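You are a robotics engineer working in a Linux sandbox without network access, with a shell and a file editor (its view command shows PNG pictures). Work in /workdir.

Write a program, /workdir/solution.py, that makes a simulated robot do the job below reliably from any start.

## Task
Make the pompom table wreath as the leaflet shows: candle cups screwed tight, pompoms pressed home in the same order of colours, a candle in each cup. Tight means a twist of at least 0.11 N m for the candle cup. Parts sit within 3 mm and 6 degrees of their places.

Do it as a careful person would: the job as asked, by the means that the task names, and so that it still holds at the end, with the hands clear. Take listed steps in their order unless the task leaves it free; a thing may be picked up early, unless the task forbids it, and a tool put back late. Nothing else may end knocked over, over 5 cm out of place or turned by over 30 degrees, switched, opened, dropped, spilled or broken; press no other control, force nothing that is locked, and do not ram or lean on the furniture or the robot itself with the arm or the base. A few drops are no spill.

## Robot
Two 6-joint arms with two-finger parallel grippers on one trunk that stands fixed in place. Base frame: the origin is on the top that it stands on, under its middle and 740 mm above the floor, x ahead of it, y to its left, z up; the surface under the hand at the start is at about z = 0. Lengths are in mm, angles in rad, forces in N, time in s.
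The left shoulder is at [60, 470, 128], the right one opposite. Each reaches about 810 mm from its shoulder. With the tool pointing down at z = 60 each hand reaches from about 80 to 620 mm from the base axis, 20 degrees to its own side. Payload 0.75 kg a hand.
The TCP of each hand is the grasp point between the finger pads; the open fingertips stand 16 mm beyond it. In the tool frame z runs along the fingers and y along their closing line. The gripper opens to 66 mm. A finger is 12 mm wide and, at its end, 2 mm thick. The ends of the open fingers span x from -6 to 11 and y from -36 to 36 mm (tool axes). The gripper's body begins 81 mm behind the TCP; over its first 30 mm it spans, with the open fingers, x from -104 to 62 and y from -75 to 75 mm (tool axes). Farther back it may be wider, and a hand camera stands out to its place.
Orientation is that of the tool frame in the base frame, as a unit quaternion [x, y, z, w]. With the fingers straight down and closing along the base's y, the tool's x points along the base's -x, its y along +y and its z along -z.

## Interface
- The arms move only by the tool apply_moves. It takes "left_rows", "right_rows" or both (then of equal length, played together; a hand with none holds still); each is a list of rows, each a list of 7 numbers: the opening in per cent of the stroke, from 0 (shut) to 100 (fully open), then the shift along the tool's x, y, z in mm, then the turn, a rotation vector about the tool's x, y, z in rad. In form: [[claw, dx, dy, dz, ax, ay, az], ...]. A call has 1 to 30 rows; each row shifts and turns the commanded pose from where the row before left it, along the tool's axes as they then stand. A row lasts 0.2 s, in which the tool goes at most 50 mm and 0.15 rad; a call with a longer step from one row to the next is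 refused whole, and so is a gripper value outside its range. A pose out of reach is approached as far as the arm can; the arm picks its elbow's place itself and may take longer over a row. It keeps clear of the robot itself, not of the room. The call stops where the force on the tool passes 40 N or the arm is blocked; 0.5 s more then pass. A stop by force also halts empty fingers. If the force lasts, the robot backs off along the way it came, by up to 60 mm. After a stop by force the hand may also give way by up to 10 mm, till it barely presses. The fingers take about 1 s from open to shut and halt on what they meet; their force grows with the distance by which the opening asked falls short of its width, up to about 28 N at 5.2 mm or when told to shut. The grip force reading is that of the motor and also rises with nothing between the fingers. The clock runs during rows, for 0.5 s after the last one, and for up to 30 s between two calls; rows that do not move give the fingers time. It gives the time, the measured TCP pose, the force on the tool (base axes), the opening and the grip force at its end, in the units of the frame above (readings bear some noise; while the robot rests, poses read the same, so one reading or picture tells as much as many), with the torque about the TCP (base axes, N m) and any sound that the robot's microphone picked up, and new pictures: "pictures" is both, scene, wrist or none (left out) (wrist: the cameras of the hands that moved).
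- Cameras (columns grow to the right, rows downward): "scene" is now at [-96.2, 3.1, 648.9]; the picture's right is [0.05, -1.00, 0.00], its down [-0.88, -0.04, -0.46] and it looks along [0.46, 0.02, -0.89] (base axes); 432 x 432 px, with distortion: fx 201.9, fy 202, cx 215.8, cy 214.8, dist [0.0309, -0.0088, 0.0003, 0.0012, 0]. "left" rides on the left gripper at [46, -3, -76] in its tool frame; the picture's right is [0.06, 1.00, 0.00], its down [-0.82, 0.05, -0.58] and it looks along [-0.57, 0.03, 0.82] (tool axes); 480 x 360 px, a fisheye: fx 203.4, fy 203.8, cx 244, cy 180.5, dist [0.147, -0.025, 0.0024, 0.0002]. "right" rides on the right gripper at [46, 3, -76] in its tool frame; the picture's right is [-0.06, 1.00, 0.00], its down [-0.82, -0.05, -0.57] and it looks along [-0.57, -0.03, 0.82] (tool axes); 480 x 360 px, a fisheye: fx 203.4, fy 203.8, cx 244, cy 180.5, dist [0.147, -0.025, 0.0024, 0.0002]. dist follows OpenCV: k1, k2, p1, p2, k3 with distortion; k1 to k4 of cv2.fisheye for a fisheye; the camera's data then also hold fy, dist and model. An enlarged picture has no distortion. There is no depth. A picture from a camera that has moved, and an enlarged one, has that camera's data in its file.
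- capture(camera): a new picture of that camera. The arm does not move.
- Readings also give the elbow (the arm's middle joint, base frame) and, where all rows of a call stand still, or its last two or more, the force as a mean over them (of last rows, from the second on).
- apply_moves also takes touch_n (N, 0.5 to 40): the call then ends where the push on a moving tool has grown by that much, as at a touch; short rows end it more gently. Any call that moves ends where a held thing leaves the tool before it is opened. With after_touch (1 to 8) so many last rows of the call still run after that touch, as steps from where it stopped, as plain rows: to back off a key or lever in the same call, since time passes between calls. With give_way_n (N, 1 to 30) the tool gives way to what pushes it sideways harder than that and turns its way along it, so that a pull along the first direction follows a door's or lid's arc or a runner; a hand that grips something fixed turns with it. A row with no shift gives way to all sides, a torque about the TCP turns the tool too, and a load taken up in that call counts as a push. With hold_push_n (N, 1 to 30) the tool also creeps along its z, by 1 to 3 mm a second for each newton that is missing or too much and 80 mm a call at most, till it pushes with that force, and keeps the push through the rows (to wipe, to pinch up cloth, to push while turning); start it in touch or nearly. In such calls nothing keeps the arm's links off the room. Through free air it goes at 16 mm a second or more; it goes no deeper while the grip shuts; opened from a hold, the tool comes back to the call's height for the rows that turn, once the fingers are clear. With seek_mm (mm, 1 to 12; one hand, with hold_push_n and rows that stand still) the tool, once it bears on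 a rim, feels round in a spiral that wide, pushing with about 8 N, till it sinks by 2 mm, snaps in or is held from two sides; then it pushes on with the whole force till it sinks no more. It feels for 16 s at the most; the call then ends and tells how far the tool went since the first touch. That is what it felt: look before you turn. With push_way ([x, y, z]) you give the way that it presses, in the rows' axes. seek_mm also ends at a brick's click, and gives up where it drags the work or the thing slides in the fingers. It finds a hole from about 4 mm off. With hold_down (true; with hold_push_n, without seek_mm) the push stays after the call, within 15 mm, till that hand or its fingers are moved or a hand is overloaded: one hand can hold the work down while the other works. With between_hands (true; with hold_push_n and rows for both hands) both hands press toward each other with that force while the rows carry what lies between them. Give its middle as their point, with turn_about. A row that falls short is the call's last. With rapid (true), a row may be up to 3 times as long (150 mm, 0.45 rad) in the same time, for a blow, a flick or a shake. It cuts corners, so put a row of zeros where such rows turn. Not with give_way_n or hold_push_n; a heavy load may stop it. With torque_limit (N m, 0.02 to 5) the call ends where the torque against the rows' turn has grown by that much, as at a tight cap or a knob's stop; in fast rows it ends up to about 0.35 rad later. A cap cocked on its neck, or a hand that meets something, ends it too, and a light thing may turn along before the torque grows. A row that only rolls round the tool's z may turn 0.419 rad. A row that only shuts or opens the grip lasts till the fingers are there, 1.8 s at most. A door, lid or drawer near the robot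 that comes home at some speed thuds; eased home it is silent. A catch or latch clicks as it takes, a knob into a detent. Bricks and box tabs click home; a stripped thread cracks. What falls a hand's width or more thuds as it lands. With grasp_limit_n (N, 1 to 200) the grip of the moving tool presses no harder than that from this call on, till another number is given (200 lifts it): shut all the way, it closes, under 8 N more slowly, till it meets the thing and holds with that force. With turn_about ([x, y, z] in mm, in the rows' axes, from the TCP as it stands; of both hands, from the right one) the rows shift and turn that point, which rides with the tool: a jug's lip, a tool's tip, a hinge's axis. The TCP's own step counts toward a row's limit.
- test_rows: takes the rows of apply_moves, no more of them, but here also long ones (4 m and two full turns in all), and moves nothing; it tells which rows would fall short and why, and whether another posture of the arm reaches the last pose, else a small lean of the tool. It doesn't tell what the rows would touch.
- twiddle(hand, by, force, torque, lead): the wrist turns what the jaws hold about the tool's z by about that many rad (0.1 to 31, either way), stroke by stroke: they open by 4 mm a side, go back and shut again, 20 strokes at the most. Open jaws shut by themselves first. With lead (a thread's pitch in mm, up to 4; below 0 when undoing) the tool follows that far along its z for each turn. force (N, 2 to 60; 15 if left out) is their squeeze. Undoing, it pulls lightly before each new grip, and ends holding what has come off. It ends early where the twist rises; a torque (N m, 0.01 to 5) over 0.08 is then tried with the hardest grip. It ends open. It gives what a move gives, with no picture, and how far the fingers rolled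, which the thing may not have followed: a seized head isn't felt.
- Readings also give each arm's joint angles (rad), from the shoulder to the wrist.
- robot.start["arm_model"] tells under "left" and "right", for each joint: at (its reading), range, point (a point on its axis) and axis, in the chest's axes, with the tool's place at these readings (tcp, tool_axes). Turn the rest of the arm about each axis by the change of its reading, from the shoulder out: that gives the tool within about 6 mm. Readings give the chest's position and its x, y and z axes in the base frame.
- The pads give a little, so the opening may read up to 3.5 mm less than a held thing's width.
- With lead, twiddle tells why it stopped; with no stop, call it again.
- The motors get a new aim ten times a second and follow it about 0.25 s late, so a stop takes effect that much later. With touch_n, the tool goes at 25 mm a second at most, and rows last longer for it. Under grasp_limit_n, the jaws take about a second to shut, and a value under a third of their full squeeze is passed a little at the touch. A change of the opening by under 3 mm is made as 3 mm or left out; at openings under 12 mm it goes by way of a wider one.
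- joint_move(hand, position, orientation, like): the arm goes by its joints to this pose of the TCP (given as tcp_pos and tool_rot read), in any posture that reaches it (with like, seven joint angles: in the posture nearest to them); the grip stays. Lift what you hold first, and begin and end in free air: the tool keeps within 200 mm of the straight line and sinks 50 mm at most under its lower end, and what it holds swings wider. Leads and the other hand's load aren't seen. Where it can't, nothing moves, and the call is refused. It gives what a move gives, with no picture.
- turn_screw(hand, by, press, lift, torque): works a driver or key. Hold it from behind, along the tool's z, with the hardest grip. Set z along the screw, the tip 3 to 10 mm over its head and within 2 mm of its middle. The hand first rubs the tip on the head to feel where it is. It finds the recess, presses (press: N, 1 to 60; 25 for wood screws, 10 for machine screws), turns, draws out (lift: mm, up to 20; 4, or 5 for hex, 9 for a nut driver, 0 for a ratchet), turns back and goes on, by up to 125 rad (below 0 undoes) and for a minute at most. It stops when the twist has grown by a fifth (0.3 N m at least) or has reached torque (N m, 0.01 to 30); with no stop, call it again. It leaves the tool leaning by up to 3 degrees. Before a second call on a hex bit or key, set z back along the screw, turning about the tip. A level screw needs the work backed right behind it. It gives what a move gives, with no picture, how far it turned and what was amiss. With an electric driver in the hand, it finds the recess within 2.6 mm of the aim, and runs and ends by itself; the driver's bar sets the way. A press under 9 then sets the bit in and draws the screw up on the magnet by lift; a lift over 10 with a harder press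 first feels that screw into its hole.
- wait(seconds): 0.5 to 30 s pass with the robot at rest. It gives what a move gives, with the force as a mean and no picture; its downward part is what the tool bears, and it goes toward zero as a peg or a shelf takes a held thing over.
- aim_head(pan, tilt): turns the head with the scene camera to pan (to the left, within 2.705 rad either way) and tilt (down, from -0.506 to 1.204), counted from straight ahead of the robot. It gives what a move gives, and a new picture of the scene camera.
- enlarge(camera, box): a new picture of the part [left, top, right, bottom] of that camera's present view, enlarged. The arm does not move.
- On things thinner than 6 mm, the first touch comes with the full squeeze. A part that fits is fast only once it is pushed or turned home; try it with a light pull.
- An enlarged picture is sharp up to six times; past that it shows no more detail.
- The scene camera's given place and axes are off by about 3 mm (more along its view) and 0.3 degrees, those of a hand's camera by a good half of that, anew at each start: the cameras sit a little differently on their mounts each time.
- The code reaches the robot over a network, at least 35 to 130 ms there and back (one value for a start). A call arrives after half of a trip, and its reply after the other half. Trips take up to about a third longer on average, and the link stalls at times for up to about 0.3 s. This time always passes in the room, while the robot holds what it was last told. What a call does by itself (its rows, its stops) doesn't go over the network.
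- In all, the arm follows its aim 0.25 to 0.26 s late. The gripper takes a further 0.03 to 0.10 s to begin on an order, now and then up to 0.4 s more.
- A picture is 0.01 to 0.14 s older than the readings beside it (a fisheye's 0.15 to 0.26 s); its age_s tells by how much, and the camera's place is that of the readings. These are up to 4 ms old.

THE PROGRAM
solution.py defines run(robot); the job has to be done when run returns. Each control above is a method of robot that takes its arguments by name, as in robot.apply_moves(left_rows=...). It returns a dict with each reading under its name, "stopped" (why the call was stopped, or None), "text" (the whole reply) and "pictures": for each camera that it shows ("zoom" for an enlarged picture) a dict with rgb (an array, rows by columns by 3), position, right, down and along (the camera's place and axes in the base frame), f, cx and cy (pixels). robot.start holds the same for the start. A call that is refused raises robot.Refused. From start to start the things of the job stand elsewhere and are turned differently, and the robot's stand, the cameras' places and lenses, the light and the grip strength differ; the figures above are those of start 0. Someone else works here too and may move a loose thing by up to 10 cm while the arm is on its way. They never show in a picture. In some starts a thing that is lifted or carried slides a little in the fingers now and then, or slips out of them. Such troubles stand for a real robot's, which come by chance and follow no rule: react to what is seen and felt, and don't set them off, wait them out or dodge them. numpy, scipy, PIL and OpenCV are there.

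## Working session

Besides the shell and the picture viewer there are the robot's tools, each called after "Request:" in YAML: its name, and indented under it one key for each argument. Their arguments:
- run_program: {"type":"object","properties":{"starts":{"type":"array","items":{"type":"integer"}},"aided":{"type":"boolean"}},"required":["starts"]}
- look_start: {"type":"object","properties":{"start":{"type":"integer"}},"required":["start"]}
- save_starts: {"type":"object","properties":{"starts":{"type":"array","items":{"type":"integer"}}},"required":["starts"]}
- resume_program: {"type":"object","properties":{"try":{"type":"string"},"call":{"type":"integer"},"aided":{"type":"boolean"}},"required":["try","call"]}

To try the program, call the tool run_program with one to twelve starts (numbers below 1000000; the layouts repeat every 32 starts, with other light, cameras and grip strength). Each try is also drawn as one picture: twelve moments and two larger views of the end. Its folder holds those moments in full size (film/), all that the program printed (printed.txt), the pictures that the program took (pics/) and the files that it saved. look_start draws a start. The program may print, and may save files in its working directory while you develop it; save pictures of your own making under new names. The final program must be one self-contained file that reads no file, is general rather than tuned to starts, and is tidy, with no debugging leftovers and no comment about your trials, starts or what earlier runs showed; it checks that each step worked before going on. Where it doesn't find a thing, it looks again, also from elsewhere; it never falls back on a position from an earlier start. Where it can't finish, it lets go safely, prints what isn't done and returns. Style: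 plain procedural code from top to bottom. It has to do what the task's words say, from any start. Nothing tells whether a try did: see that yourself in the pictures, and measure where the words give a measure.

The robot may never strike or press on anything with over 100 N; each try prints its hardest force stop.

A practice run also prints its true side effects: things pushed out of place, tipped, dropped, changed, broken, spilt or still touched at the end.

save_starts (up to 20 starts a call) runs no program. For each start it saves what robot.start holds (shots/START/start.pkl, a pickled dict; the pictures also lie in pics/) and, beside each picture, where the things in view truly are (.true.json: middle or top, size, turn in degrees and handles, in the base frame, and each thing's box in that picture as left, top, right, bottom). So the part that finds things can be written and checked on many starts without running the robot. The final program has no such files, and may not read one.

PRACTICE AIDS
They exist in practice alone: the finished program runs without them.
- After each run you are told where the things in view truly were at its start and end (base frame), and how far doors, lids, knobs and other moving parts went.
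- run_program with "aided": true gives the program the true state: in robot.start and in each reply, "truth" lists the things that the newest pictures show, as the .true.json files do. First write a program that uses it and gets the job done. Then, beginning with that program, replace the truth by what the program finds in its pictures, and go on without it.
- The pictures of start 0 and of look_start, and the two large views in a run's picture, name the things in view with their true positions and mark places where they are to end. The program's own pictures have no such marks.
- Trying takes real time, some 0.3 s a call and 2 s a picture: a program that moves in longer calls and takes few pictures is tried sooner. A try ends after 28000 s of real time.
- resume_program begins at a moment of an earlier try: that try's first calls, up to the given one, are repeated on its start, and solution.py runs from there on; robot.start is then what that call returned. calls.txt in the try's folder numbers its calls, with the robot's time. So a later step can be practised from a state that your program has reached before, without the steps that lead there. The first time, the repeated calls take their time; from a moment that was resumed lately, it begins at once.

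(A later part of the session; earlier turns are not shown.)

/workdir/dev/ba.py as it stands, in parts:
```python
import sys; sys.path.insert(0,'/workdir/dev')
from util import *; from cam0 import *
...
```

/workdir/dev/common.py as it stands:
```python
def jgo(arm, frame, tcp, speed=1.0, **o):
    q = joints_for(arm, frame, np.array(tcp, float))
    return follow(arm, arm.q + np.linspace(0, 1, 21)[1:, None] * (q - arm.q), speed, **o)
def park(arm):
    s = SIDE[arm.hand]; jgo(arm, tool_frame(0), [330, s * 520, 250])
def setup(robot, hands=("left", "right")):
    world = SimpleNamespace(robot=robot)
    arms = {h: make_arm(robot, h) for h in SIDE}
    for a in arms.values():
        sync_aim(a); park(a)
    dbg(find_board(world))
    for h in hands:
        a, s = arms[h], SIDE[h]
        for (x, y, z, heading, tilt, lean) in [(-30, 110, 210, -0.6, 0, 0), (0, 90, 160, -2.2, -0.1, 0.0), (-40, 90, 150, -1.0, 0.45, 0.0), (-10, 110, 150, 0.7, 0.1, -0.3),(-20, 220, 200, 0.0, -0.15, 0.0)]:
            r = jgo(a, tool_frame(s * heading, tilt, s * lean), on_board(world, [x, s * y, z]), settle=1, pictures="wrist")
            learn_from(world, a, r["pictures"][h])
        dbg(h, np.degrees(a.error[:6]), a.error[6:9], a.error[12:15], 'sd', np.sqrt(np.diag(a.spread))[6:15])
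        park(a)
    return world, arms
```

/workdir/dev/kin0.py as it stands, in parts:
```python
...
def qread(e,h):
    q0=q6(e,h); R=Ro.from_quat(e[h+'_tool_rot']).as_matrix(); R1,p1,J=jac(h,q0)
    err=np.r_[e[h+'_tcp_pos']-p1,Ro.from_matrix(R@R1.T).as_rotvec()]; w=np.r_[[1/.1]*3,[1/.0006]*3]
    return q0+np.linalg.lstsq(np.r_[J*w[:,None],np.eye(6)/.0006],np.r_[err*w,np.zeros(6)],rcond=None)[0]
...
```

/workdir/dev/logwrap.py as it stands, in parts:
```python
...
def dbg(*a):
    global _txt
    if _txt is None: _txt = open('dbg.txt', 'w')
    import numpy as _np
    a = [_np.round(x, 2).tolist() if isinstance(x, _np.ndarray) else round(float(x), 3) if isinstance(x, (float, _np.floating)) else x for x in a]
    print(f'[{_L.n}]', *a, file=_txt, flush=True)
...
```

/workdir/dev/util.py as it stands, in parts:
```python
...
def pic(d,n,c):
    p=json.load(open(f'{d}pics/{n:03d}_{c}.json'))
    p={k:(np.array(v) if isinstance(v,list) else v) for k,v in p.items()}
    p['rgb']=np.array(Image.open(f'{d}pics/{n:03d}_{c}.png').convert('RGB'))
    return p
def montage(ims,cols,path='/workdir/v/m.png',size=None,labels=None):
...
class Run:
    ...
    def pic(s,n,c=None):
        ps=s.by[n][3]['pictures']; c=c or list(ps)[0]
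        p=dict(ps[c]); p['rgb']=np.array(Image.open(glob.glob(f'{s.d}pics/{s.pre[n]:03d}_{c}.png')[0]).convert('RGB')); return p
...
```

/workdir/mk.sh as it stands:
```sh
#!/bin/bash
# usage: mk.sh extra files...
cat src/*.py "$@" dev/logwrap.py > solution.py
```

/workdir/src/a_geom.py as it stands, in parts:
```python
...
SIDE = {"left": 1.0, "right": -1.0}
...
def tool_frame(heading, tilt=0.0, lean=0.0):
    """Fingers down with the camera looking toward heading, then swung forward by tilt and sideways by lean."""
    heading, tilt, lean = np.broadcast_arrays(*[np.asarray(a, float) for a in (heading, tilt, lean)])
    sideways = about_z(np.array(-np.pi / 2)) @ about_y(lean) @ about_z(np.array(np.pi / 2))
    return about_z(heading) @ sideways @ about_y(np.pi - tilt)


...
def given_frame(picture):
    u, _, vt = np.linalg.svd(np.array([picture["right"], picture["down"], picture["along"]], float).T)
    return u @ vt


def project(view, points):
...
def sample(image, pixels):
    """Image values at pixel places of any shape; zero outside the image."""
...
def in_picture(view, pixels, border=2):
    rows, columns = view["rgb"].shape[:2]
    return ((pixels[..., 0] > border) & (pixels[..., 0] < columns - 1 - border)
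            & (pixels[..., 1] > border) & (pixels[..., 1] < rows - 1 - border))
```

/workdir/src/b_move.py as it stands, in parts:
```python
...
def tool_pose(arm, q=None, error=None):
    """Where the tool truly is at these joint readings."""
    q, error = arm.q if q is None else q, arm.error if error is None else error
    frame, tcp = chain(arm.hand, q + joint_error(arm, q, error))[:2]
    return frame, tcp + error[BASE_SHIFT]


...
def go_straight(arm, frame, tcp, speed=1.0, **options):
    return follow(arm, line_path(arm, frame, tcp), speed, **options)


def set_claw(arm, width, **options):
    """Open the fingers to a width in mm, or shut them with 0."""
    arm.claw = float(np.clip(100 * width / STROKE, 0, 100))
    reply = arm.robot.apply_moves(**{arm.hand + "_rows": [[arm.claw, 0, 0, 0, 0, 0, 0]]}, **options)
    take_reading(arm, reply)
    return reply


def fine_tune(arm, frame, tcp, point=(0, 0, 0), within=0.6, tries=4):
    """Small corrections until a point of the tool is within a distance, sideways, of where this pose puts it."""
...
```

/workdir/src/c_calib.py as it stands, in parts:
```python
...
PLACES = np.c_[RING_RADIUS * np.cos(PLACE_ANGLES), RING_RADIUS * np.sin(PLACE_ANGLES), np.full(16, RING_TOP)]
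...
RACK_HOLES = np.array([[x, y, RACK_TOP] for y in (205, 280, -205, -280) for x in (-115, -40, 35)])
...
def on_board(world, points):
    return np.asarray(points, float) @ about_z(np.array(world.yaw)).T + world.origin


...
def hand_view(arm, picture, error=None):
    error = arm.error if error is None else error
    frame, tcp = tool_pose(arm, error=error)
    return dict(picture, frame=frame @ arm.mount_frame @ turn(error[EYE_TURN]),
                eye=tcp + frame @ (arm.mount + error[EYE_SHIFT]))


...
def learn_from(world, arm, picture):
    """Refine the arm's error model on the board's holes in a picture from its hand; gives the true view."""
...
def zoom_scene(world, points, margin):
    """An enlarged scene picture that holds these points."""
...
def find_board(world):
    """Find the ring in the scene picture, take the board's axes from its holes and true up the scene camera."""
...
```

View /workdir/v/m.png

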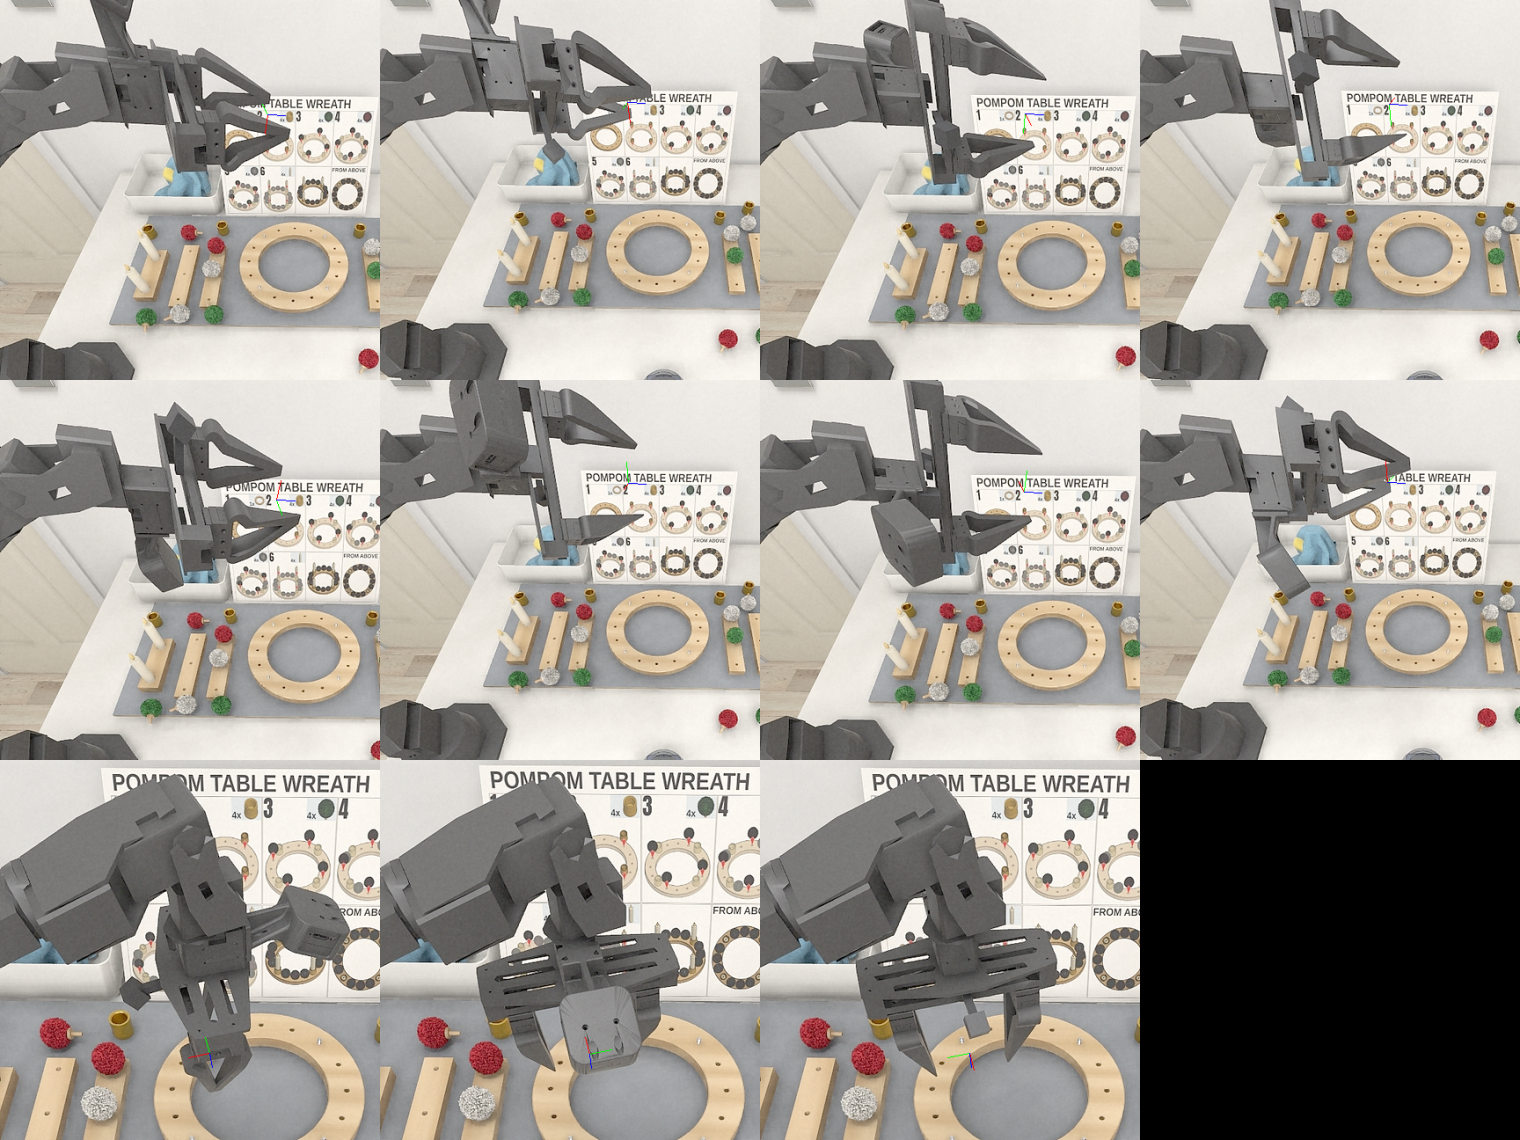

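```bash
cd /workdir; cat > /tmp/a.py <<'EOF'
import sys; sys.path.insert(0,'/workdir/dev'); sys.path.insert(0,'/workdir/src')
from util import *
from a_geom import *
D=pickle.load(open('runs/007_start1/carve.pkl','rb'))
st=1.5
xs=np.arange(-120,80,st); ys=np.arange(-90,90,st); zs=np.arange(-215,25,st)
G=np.stack(np.meshgrid(xs,ys,zs,indexing='ij'),-1).astype(np.float32); out=np.zeros(G.shape[:3],np.uint8)
for fr,tcp,v in D[:11]:
    im=v['rgb'].astype(float); dark=((im.max(2)<95)).astype(np.uint8)*255
    dark=cv2.dilate(dark,np.ones((2,2)))
    for i in range(len(xs)):
        uv=project(v,tcp+G[i]@fr.T); out[i]+=(in_picture(v,uv,1)&(sample(dark,uv)<100))
occ=out==0
np.save('/tmp/occ.npy',occ)
def show(m,a,b):
    im=np.dstack([255-m*150]*3).astype(np.uint8); k=4
    im=cv2.resize(im,None,fx=k,fy=k,interpolation=cv2.INTER_NEAREST)
    for t in range(-220,100,20):
        c=int((t-b[0])/st*k+k/2); r=int((t-a[0])/st*k+k/2)
        cv2.line(im,(c,0),(c,2000),(200,200,255) if t else (255,0,0),1); cv2.line(im,(0,r),(2000,r),(200,200,255) if t else (255,0,0),1)
        cv2.putText(im,str(t),(c,12),0,0.4,(0,0,0)); cv2.putText(im,str(t),(0,r),0,0.4,(0,0,0))
    return im
montage([show(occ.any(1),xs,zs),show(occ.any(0),ys,zs)],2)
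for z in (14,10,5,0,-5,-10,-20,-30,-40,-50,-60,-70,-75,-80,-85,-90,-100,-110,-120,-130,-140,-160):
    k=np.argmin(abs(zs-z)); m=occ[:,:,k]; s=f'z{z}: '
    n,lab,stt,_=cv2.connectedComponentsWithStats(m.astype(np.uint8))
    for y,x,w,h,a in stt[1:]:
        if a>3: s+=f' x[{xs[x]:.0f},{xs[x+h-1]:.0f}] y[{ys[y]:.0f},{ys[y+w-1]:.0f}];'
    print(s)
EOF
python3 /tmp/a.py
```

```text
z14: 
z10: 
z5: 
z0:  x[-4,9] y[-38,-34]; x[-4,9] y[34,39];
z-5:  x[-9,10] y[34,40]; x[-6,10] y[-40,-34];
z-10:  x[-9,10] y[-42,-34]; x[-8,10] y[34,42];
z-20:  x[-18,-6] y[36,46]; x[-14,-2] y[-48,-38]; x[4,14] y[40,48]; x[6,14] y[-46,-38]; x[16,18] y[-42,-40];
z-30:  x[-22,-8] y[39,51]; x[-16,-10] y[-52,-50]; x[-18,-9] y[-45,-38]; x[4,15] y[48,52]; x[6,22] y[-51,-39]; x[8,16] y[42,44];
z-40:  x[-27,-24] y[44,51]; x[-20,-14] y[-57,-52]; x[-21,-12] y[-45,-39]; x[-21,-9] y[39,57]; x[6,22] y[-56,-39]; x[6,14] y[51,57]; x[14,20] y[39,46];
z-50:  x[-32,-28] y[45,51]; x[-26,-15] y[-57,-39]; x[-24,-14] y[40,56]; x[14,26] y[-56,-40]; x[14,27] y[39,57];
z-60:  x[-22,22] y[-62,-38]; x[-24,22] y[38,62];
z-70:  x[-26,20] y[36,60]; x[-21,20] y[-60,-34];
z-75:  x[-24,26] y[-72,72]; x[44,48] y[-6,-2];
z-80:  x[-34,28] y[-50,74]; x[-27,-21] y[-21,-15]; x[2,24] y[-72,-57]; x[16,20] y[-46,-45]; x[16,21] y[-42,-38]; x[18,28] y[50,69]; x[38,46] y[-10,6]; x[54,56] y[0,4];
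z-85:  x[-33,28] y[-74,78]; x[-24,-21] y[-62,-58]; x[-20,-16] y[-74,-64]; x[6,12] y[-76,-75]; x[9,18] y[-72,-66]; x[54,58] y[-6,4];
z-90:  x[-120,-114] y[57,60]; x[-22,-3] y[58,76]; x[-20,16] y[-76,-57]; x[-18,-14] y[-6,3]; x[-15,-10] y[12,14]; x[2,8] y[-76,-75]; x[6,8] y[-21,-16]; x[10,14] y[-72,-70]; x[10,16] y[-18,-12]; x[18,21] y[-3,4];
z-100:  x[-102,-92] y[-22,21]; x[-40,33] y[-64,72]; x[-22,-18] y[-75,-64]; x[-15,-9] y[-70,-68]; x[-9,12] y[-74,-63]; x[8,10] y[63,66]; x[10,22] y[-72,-57]; x[9,18] y[60,74]; x[16,22] y[-36,-32];
z-110:  x[-106,-72] y[-24,24]; x[-40,-22] y[-22,18]; x[-34,12] y[-18,33];
z-120:  x[-116,-68] y[-3,27]; x[-111,-104] y[-14,-9]; x[-104,-69] y[-24,-22]; x[-105,-80] y[-12,-6]; x[-72,-62] y[-22,-16]; x[-66,-58] y[15,26]; x[-57,-50] y[-22,-15]; x[-51,-40] y[-16,4]; x[-51,-34] y[-16,14]; x[-34,-27] y[-3,15]; x[-28,-9] y[-12,20]; x[-14,-12] y[14,18]; x[-10,-4] y[-9,10]; x[-10,12] y[-8,21];
z-130:  x[-120,-114] y[-38,-34]; x[-108,-104] y[4,9]; x[-94,-88] y[-12,-9]; x[-92,-72] y[8,24]; x[-92,-81] y[20,22]; x[-87,-72] y[-24,-22]; x[-74,-69] y[-22,-20]; x[-72,-69] y[-16,-15]; x[-69,-68] y[-32,-26]; x[-69,-64] y[15,22]; x[-62,-58] y[-32,-28]; x[-63,-46] y[-28,8]; x[-54,-38] y[-22,12]; x[-50,-30] y[-26,12]; x[-42,-30] y[27,32]; x[-36,12] y[-22,21];
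z-140:  x[-14,12] y[-12,12]; x[-9,-8] y[-15,-14];
z-160:  x[-14,12] y[-14,12];
```

View /workdir/v/m.png

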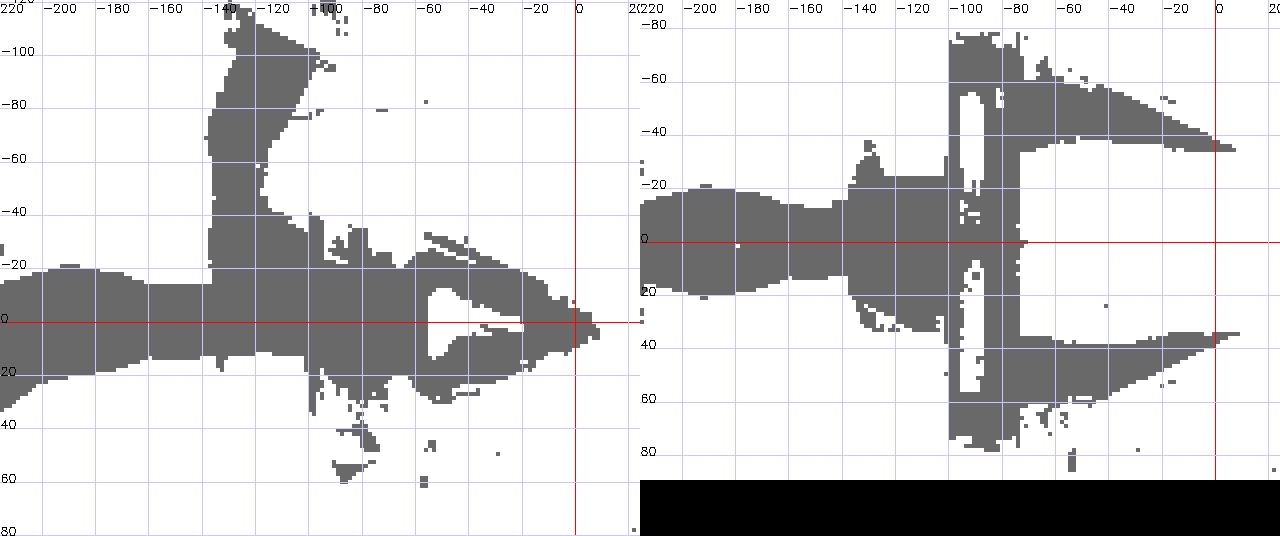

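```bash
cd /workdir
cat > /tmp/a.py <<'EOF'
import sys; sys.path.insert(0,'/workdir/dev'); sys.path.insert(0,'/workdir/src')
from util import *; import kin0
from a_geom import *
R=Run('007_start1'); ims=[]
for n,h,dt in ((9,'left',[-1.63,1.5,1.24]),(16,'right',[-.44,-.15,-2.09])):
    s=R.by[0][3]; F,p=kin0.fk(h,kin0.qread(s,h)); P=s['pictures'][h]
    v=dict(R.pic(n),frame=F.T@given_frame(P),eye=F.T@(P['position']-p)+dt)
    for y in (-33,33):
        xs=np.arange(-40,40,0.25); zs=np.arange(-50,25,0.25)
        G=np.stack(np.broadcast_arrays(xs[None,:],float(y),zs[:,None]),-1)
        im=np.clip(255*(sample(v['rgb'],project(v,G))/255.)**0.5,0,255).astype(np.uint8).copy()
        for t in range(-40,41,10):
            c=int((t+40)*4); r=int((t+50)*4); cv2.line(im,(c,0),(c,400),(0,0,255) if t else (255,0,0)); cv2.line(im,(0,r),(400,r),(0,0,255) if t else (255,0,0))
        ims.append(im)
montage(ims,4)
EOF
python3 /tmp/a.py
```

```text
(no output)
```

View /workdir/v/m.png

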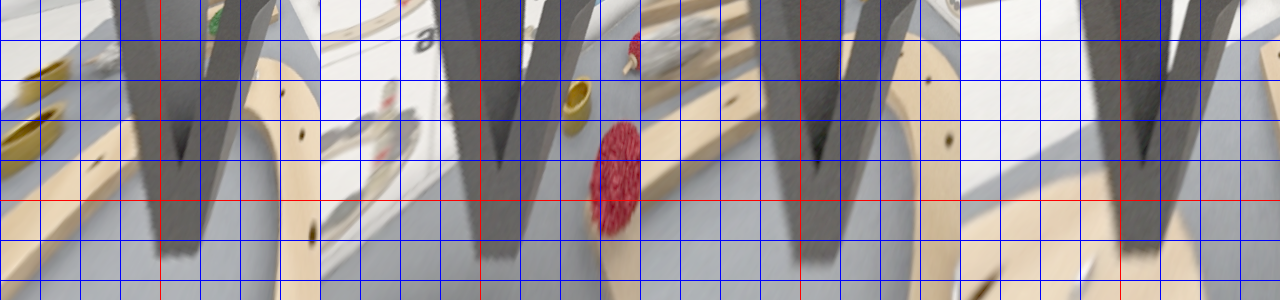

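```bash
cd /workdir; cat > dev/e5.py <<'EOF'
PAD=np.array([2.5,0,3.0])
def zoomhand(arm, pt, half=60):
    v = hand_view(arm, arm.robot.start['pictures'][arm.hand]); u = project(v, pt)
    return arm.robot.enlarge(camera=arm.hand, box=[int(u[0]-half),int(u[1]-half*.75),int(u[0]+half),int(u[1]+half*.75)])
def rep(tag, a, pt, goal):
    f, t = tool_pose(a); r=a.reply
    dbg(tag, 'tip-goal', t + f @ pt - goal, 'F', r[a.hand+'_force'], 'w', a.width, r[a.hand+'_grip_force'], r['stopped'], [l for l in r['text'].split('\n') if not l.startswith(('left','right','chest','head','clock'))])
def run(robot):
    world, arms = setup(robot)
    for h, tilt, offs, src, place in (('left', 0.49, [(0,3.5),(0,2.5),(0,1.5),(0,0.7),(0,0)], 1, 4), ('right', 0.0, [(3.5,0),(2.5,0),(1.5,0),(.7,0),(0,0)], 7, 12)):
        a = arms[h]; s = SIDE[h]
        ball = on_board(world, RACK_HOLES[src]) + [0, 0, 21.5]
        f = tool_frame(0, tilt)
        jgo(a, f, ball - f @ PAD + [0, 0, 120]); 
        r=go_straight(a, f, ball - f @ PAD + [0, 0, 50], claw=85, settle=1, pictures='wrist'); learn_from(world, a, r['pictures'][h])
        go_straight(a, f, ball - f @ PAD, 0.4)
        dbg('tune', fine_tune(a, f, ball - f @ PAD, PAD, 1.0))
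        set_claw(a, 0, pictures='wrist'); rep('shut', a, PAD, ball)
        f1, t1 = tool_pose(a); tip = f1.T @ (ball - [0, 0, 37.5] - t1); dbg('tip', tip)
        go_straight(a, f, ball - f @ PAD + [0, 0, 22], 0.25); rep('pulled', a, PAD, ball)
        go_straight(a, f, ball - f @ PAD + [0, 0, 80], pictures='wrist')
        hole = on_board(world, PLACES[place])
        go_straight(a, f, hole - f @ tip + [0, 0, 70])
        r=go_straight(a, f, hole - f @ tip + [0, 0, 12], 0.6, settle=1, pictures='wrist'); learn_from(world, a, r['pictures'][h])
        for o in offs:
            g = hole + [o[0], o[1], 0]
            go_straight(a, f, g - f @ tip + [0, 0, 12], 0.2)
            go_straight(a, f, g - f @ tip + [0, 0, 5], 0.1)
            dbg('tune', fine_tune(a, f, g - f @ tip + [0, 0, 4], tip, 0.5)); rep(f'hover {o}', a, tip, hole)
            zoomhand(a, hole + [0, 0, 10])
            go_straight(a, f, g - f @ tip + [0, 0, -9], 0.06); rep('down', a, tip, hole)
            zoomhand(a, hole + [0, 0, 10])
            f1, t1 = tool_pose(a)
            if (t1 + f1 @ tip - hole)[2] < -3.5: break
        for d in (16, 22, 28, 36):
            go_straight(a, f, hole - f @ tip + [0, 0, -d], 0.08); rep(f'press {d}', a, tip, hole)
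        zoomhand(a, hole + [0, 0, 10])
        go_straight(a, f, hole - f @ tip + [0, 0, -16], 0.15); rep('ease', a, tip, hole)
        set_claw(a, 54); go_straight(a, f, hole - f @ tip + [0, 0, 90], 0.5, pictures='wrist')
        park(a)
    zoom_scene(world, on_board(world, PLACES), 10); dbg(find_board(world))
EOF
./mk.sh dev/common.py dev/e5.py
```

```text
(no output)
```

Request:
run_program:
  starts: [1]

```text
start 1: the program ran to its end; ended at 167 s after 113 calls; force stops 0; side effects: none; picture: runs/008_start1/film.png
truly, at the start (base frame, mm): battery candle middle [294.0, 385.0, 72.0], turned -90.0 degrees; battery candle middle [394.0, 385.0, 72.0], turned -90.0 degrees; battery candle middle [294.0, -345.0, 72.0], turned -90.0 degrees; battery candle middle [394.0, -345.0, 72.0], turned -90.0 degrees; candle cup middle [488.0, 429.0, 25.0], turned 118.0 degrees; candle cup middle [504.0, 225.0, 25.0], turned -90.0 degrees; candle cup middle [499.0, -163.0, 25.0], turned 173.0 degrees; candle cup middle [541.0, -254.0, 25.0], turned 81.0 degrees; wreath pompom middle [208.0, 360.0, 31.0], turned -79.0 degrees; wreath pompom middle [129.0, -243.0, 18.0], turned -57.0 degrees; wreath pompom middle [233.0, 210.0, 30.0], turned -60.0 degrees; wreath pompom middle [344.0, -185.0, 42.0], turned -90.0 degrees; wreath pompom middle [419.0, 225.0, 42.0], turned -90.0 degrees; wreath pompom middle [481.0, -343.0, 31.0], turned -138.0 degrees; wreath pompom middle [482.0, 307.0, 31.0], turned 178.0 degrees; wreath pompom middle [120.0, -145.0, 18.0], turned 63.0 degrees
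truly, at the end (base frame, mm): battery candle middle [294.0, 385.0, 72.0], turned -90.0 degrees; battery candle middle [394.0, 385.0, 72.0], turned -90.0 degrees; battery candle middle [294.0, -345.0, 72.0], turned -90.0 degrees; battery candle middle [394.0, -345.0, 72.0], turned -90.0 degrees; candle cup middle [488.0, 429.0, 25.0], turned 118.0 degrees; candle cup middle [504.0, 225.0, 25.0], turned -90.0 degrees; candle cup middle [499.0, -163.0, 25.0], turned 173.0 degrees; candle cup middle [541.0, -254.0, 25.0], turned 81.0 degrees; wreath pompom middle [208.0, 360.0, 31.0], turned -79.0 degrees; wreath pompom middle [129.0, -243.0, 18.0], turned -57.0 degrees; wreath pompom middle [233.0, 210.0, 30.0], turned -58.0 degrees; wreath pompom middle [382.0, -100.0, 54.0], turned -90.0 degrees; wreath pompom middle [419.0, 225.0, 42.0], turned -90.0 degrees; wreath pompom middle [481.0, -343.0, 31.0], turned -138.0 degrees; wreath pompom middle [481.0, 307.0, 31.0], turned 178.0 degrees; wreath pompom middle [120.0, -145.0, 18.0], turned 63.0 degrees
```

```bash
cd /workdir; d=$(ls -d runs/*/ | tail -1); tail -n +15 $d/dbg.txt | cut -c1-250
```

```text
[22] learn left 3 3 0.153 0.197 pre 1.105
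[23] tune [-0.56, -0.08, 2.27]
[24] shut tip-goal [-0.19, 0.42, -2.95] F [0.6, 0.1, 2.7] w 39.7 24.8 None []
[24] tip [18.57, -0.57, 33.59]
[25] pulled tip-goal [0.11, 0.81, 22.44] F [-0.4, 0.2, -1.9] w 39.7 24.8 None []
[28] learn left 3 3 0.174 0.471 pre 1.665
[32] tune [-0.14, -0.01, 0.52]
[32] hover (0, 3.5) tip-goal [0.14, 3.51, 3.48] F [-0.5, -0.3, -0.3] w 39.7 24.9 None []
[34] down tip-goal [4.1, 2.52, -0.65] F [-1.5, 2.8, 12.9] w 39.7 25.0 None []
[41] tune [0.32, 0.87, -0.42]
[41] hover (0, 2.5) tip-goal [-0.32, 1.63, 4.42] F [1.6, -1.9, -0.2] w 39.5 24.7 None []
[43] down tip-goal [3.35, 0.81, -1.42] F [-1.3, 1.6, 11.7] w 39.5 23.9 None []
[46] tune [-0.31, -0.12, -1.89]
[46] hover (0, 1.5) tip-goal [0.31, 1.62, 5.89] F [-0.9, 1.6, 1.1] w 39.4 24.4 None []
[48] down tip-goal [3.2, 1.22, -1.94] F [-0.8, 3.4, 10.0] w 39.4 23.7 None []
[55] tune [-0.7, 0.29, -0.49]
[55] hover (0, 0.7) tip-goal [0.7, 0.41, 4.49] F [1.5, -0.8, 0.4] w 39.4 24.3 None []
[57] down tip-goal [2.94, -0.08, -2.53] F [-1.0, 1.5, 8.1] w 39.4 24.2 None []
[64] tune [-0.5, -0.27, 0.72]
[64] hover (0, 0) tip-goal [0.5, 0.27, 3.28] F [2.3, -2.6, -0.7] w 39.4 23.9 None []
[66] down tip-goal [5.06, -0.73, -3.99] F [0.8, 0.2, 7.8] w 39.2 23.4 None []
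[68] press 16 tip-goal [7.9, -0.96, -5.73] F [2.3, 0.8, 11.1] w 39.0 23.5 None []
[69] press 22 tip-goal [11.62, -0.99, -8.38] F [5.4, 0.4, 12.9] w 39.0 23.2 None []
[70] press 28 tip-goal [10.23, 0.54, -19.99] F [3.5, 0.9, 9.4] w 38.6 22.3 None []
[71] press 36 tip-goal [10.72, 0.43, -20.09] F [-1.2, 5.1, 19.7] w 38.7 22.2 None []
[73] ease tip-goal [0.44, 0.53, -17.39] F [0.7, -1.3, -2.7] w 38.6 22.3 None []
[78] learn right 4 4 0.186 0.327 pre 2.065
[80] tune [0.67, 0.33, -0.34]
[81] shut tip-goal [-0.14, 0.12, 0.41] F [2.4, 1.8, -0.2] w 41.1 25.0 None []
[81] tip [2.21, -0.11, 40.91]
[82] pulled tip-goal [-0.63, -0.49, 21.41] F [0.8, 0.3, -2.1] w 41.1 24.7 None []
[85] learn right 4 4 0.21 0.308 pre 1.655
[88] tune [0.35, -0.04, -1.37]
[88] hover (3.5, 0) tip-goal [3.15, 0.04, 5.37] F [0.2, -0.4, 1.2] w 41.0 24.5 None []
[90] down tip-goal [6.3, 1.05, -1.73] F [-0.3, -1.1, 9.3] w 40.3 23.1 None []
[96] tune [0.15, -0.28, -1.3]
[96] hover (2.5, 0) tip-goal [2.35, 0.28, 5.3] F [-2.1, -1.4, 0.1] w 40.3 22.9 None []
[98] down tip-goal [4.0, 0.12, -7.41] F [-0.7, 0.6, 4.3] w 40.2 22.5 None []
[100] press 16 tip-goal [4.84, 0.51, -8.25] F [1.3, 0.2, 12.6] w 40.0 22.1 None []
[101] press 22 tip-goal [5.12, 1.68, -9.12] F [-0.4, -2.8, 13.5] w 39.7 21.3 None []
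[102] press 28 tip-goal [5.22, 4.93, -12.57] F [-0.8, -1.3, 15.1] w 38.6 23.7 None []
[103] press 36 tip-goal [4.91, 6.84, -23.29] F [0.0, 1.7, 9.6] w 36.2 16.1 None []
[105] ease tip-goal [-1.15, 0.34, -19.46] F [2.0, 3.8, -4.9] w 34.7 24.5 None []
[113] board [383.61, 16.51, 0.0] -0.018 18 2.739 9.757 [-0.13, -0.05, -0.74, 6.3, 6.02, -10.49]
[113] False
[113] real time 418.187
```

```bash
cd /workdir; cat > /tmp/a.py <<'EOF'
import sys; sys.path.insert(0,'/workdir/dev'); sys.path.insert(0,'/workdir/src')
from util import *
R=Run('008_start1'); N=[24,26,28,33,35,42,44,58,65,67,72,75,81,85,89,91,99,104,107,109]
montage([R.pic(n)['rgb'] for n in N],5,size=(320,240),labels=N)
print([(e[0],e[1][:5],round(e[4]),e[3].get('clock')) for e in R.log[20:50:3]])
EOF
python3 /tmp/a.py
```

```text
[(20, 'apply', 89, 47.8), (23, 'apply', 99, 54.0), (26, 'apply', 115, 58.8), (29, 'apply', 125, 64.0), (32, 'apply', 131, 67.6), (35, 'enlar', 140, None), (38, 'apply', 150, 73.5), (41, 'apply', 155, 76.5), (44, 'enlar', 165, None), (47, 'enlar', 174, None)]
```

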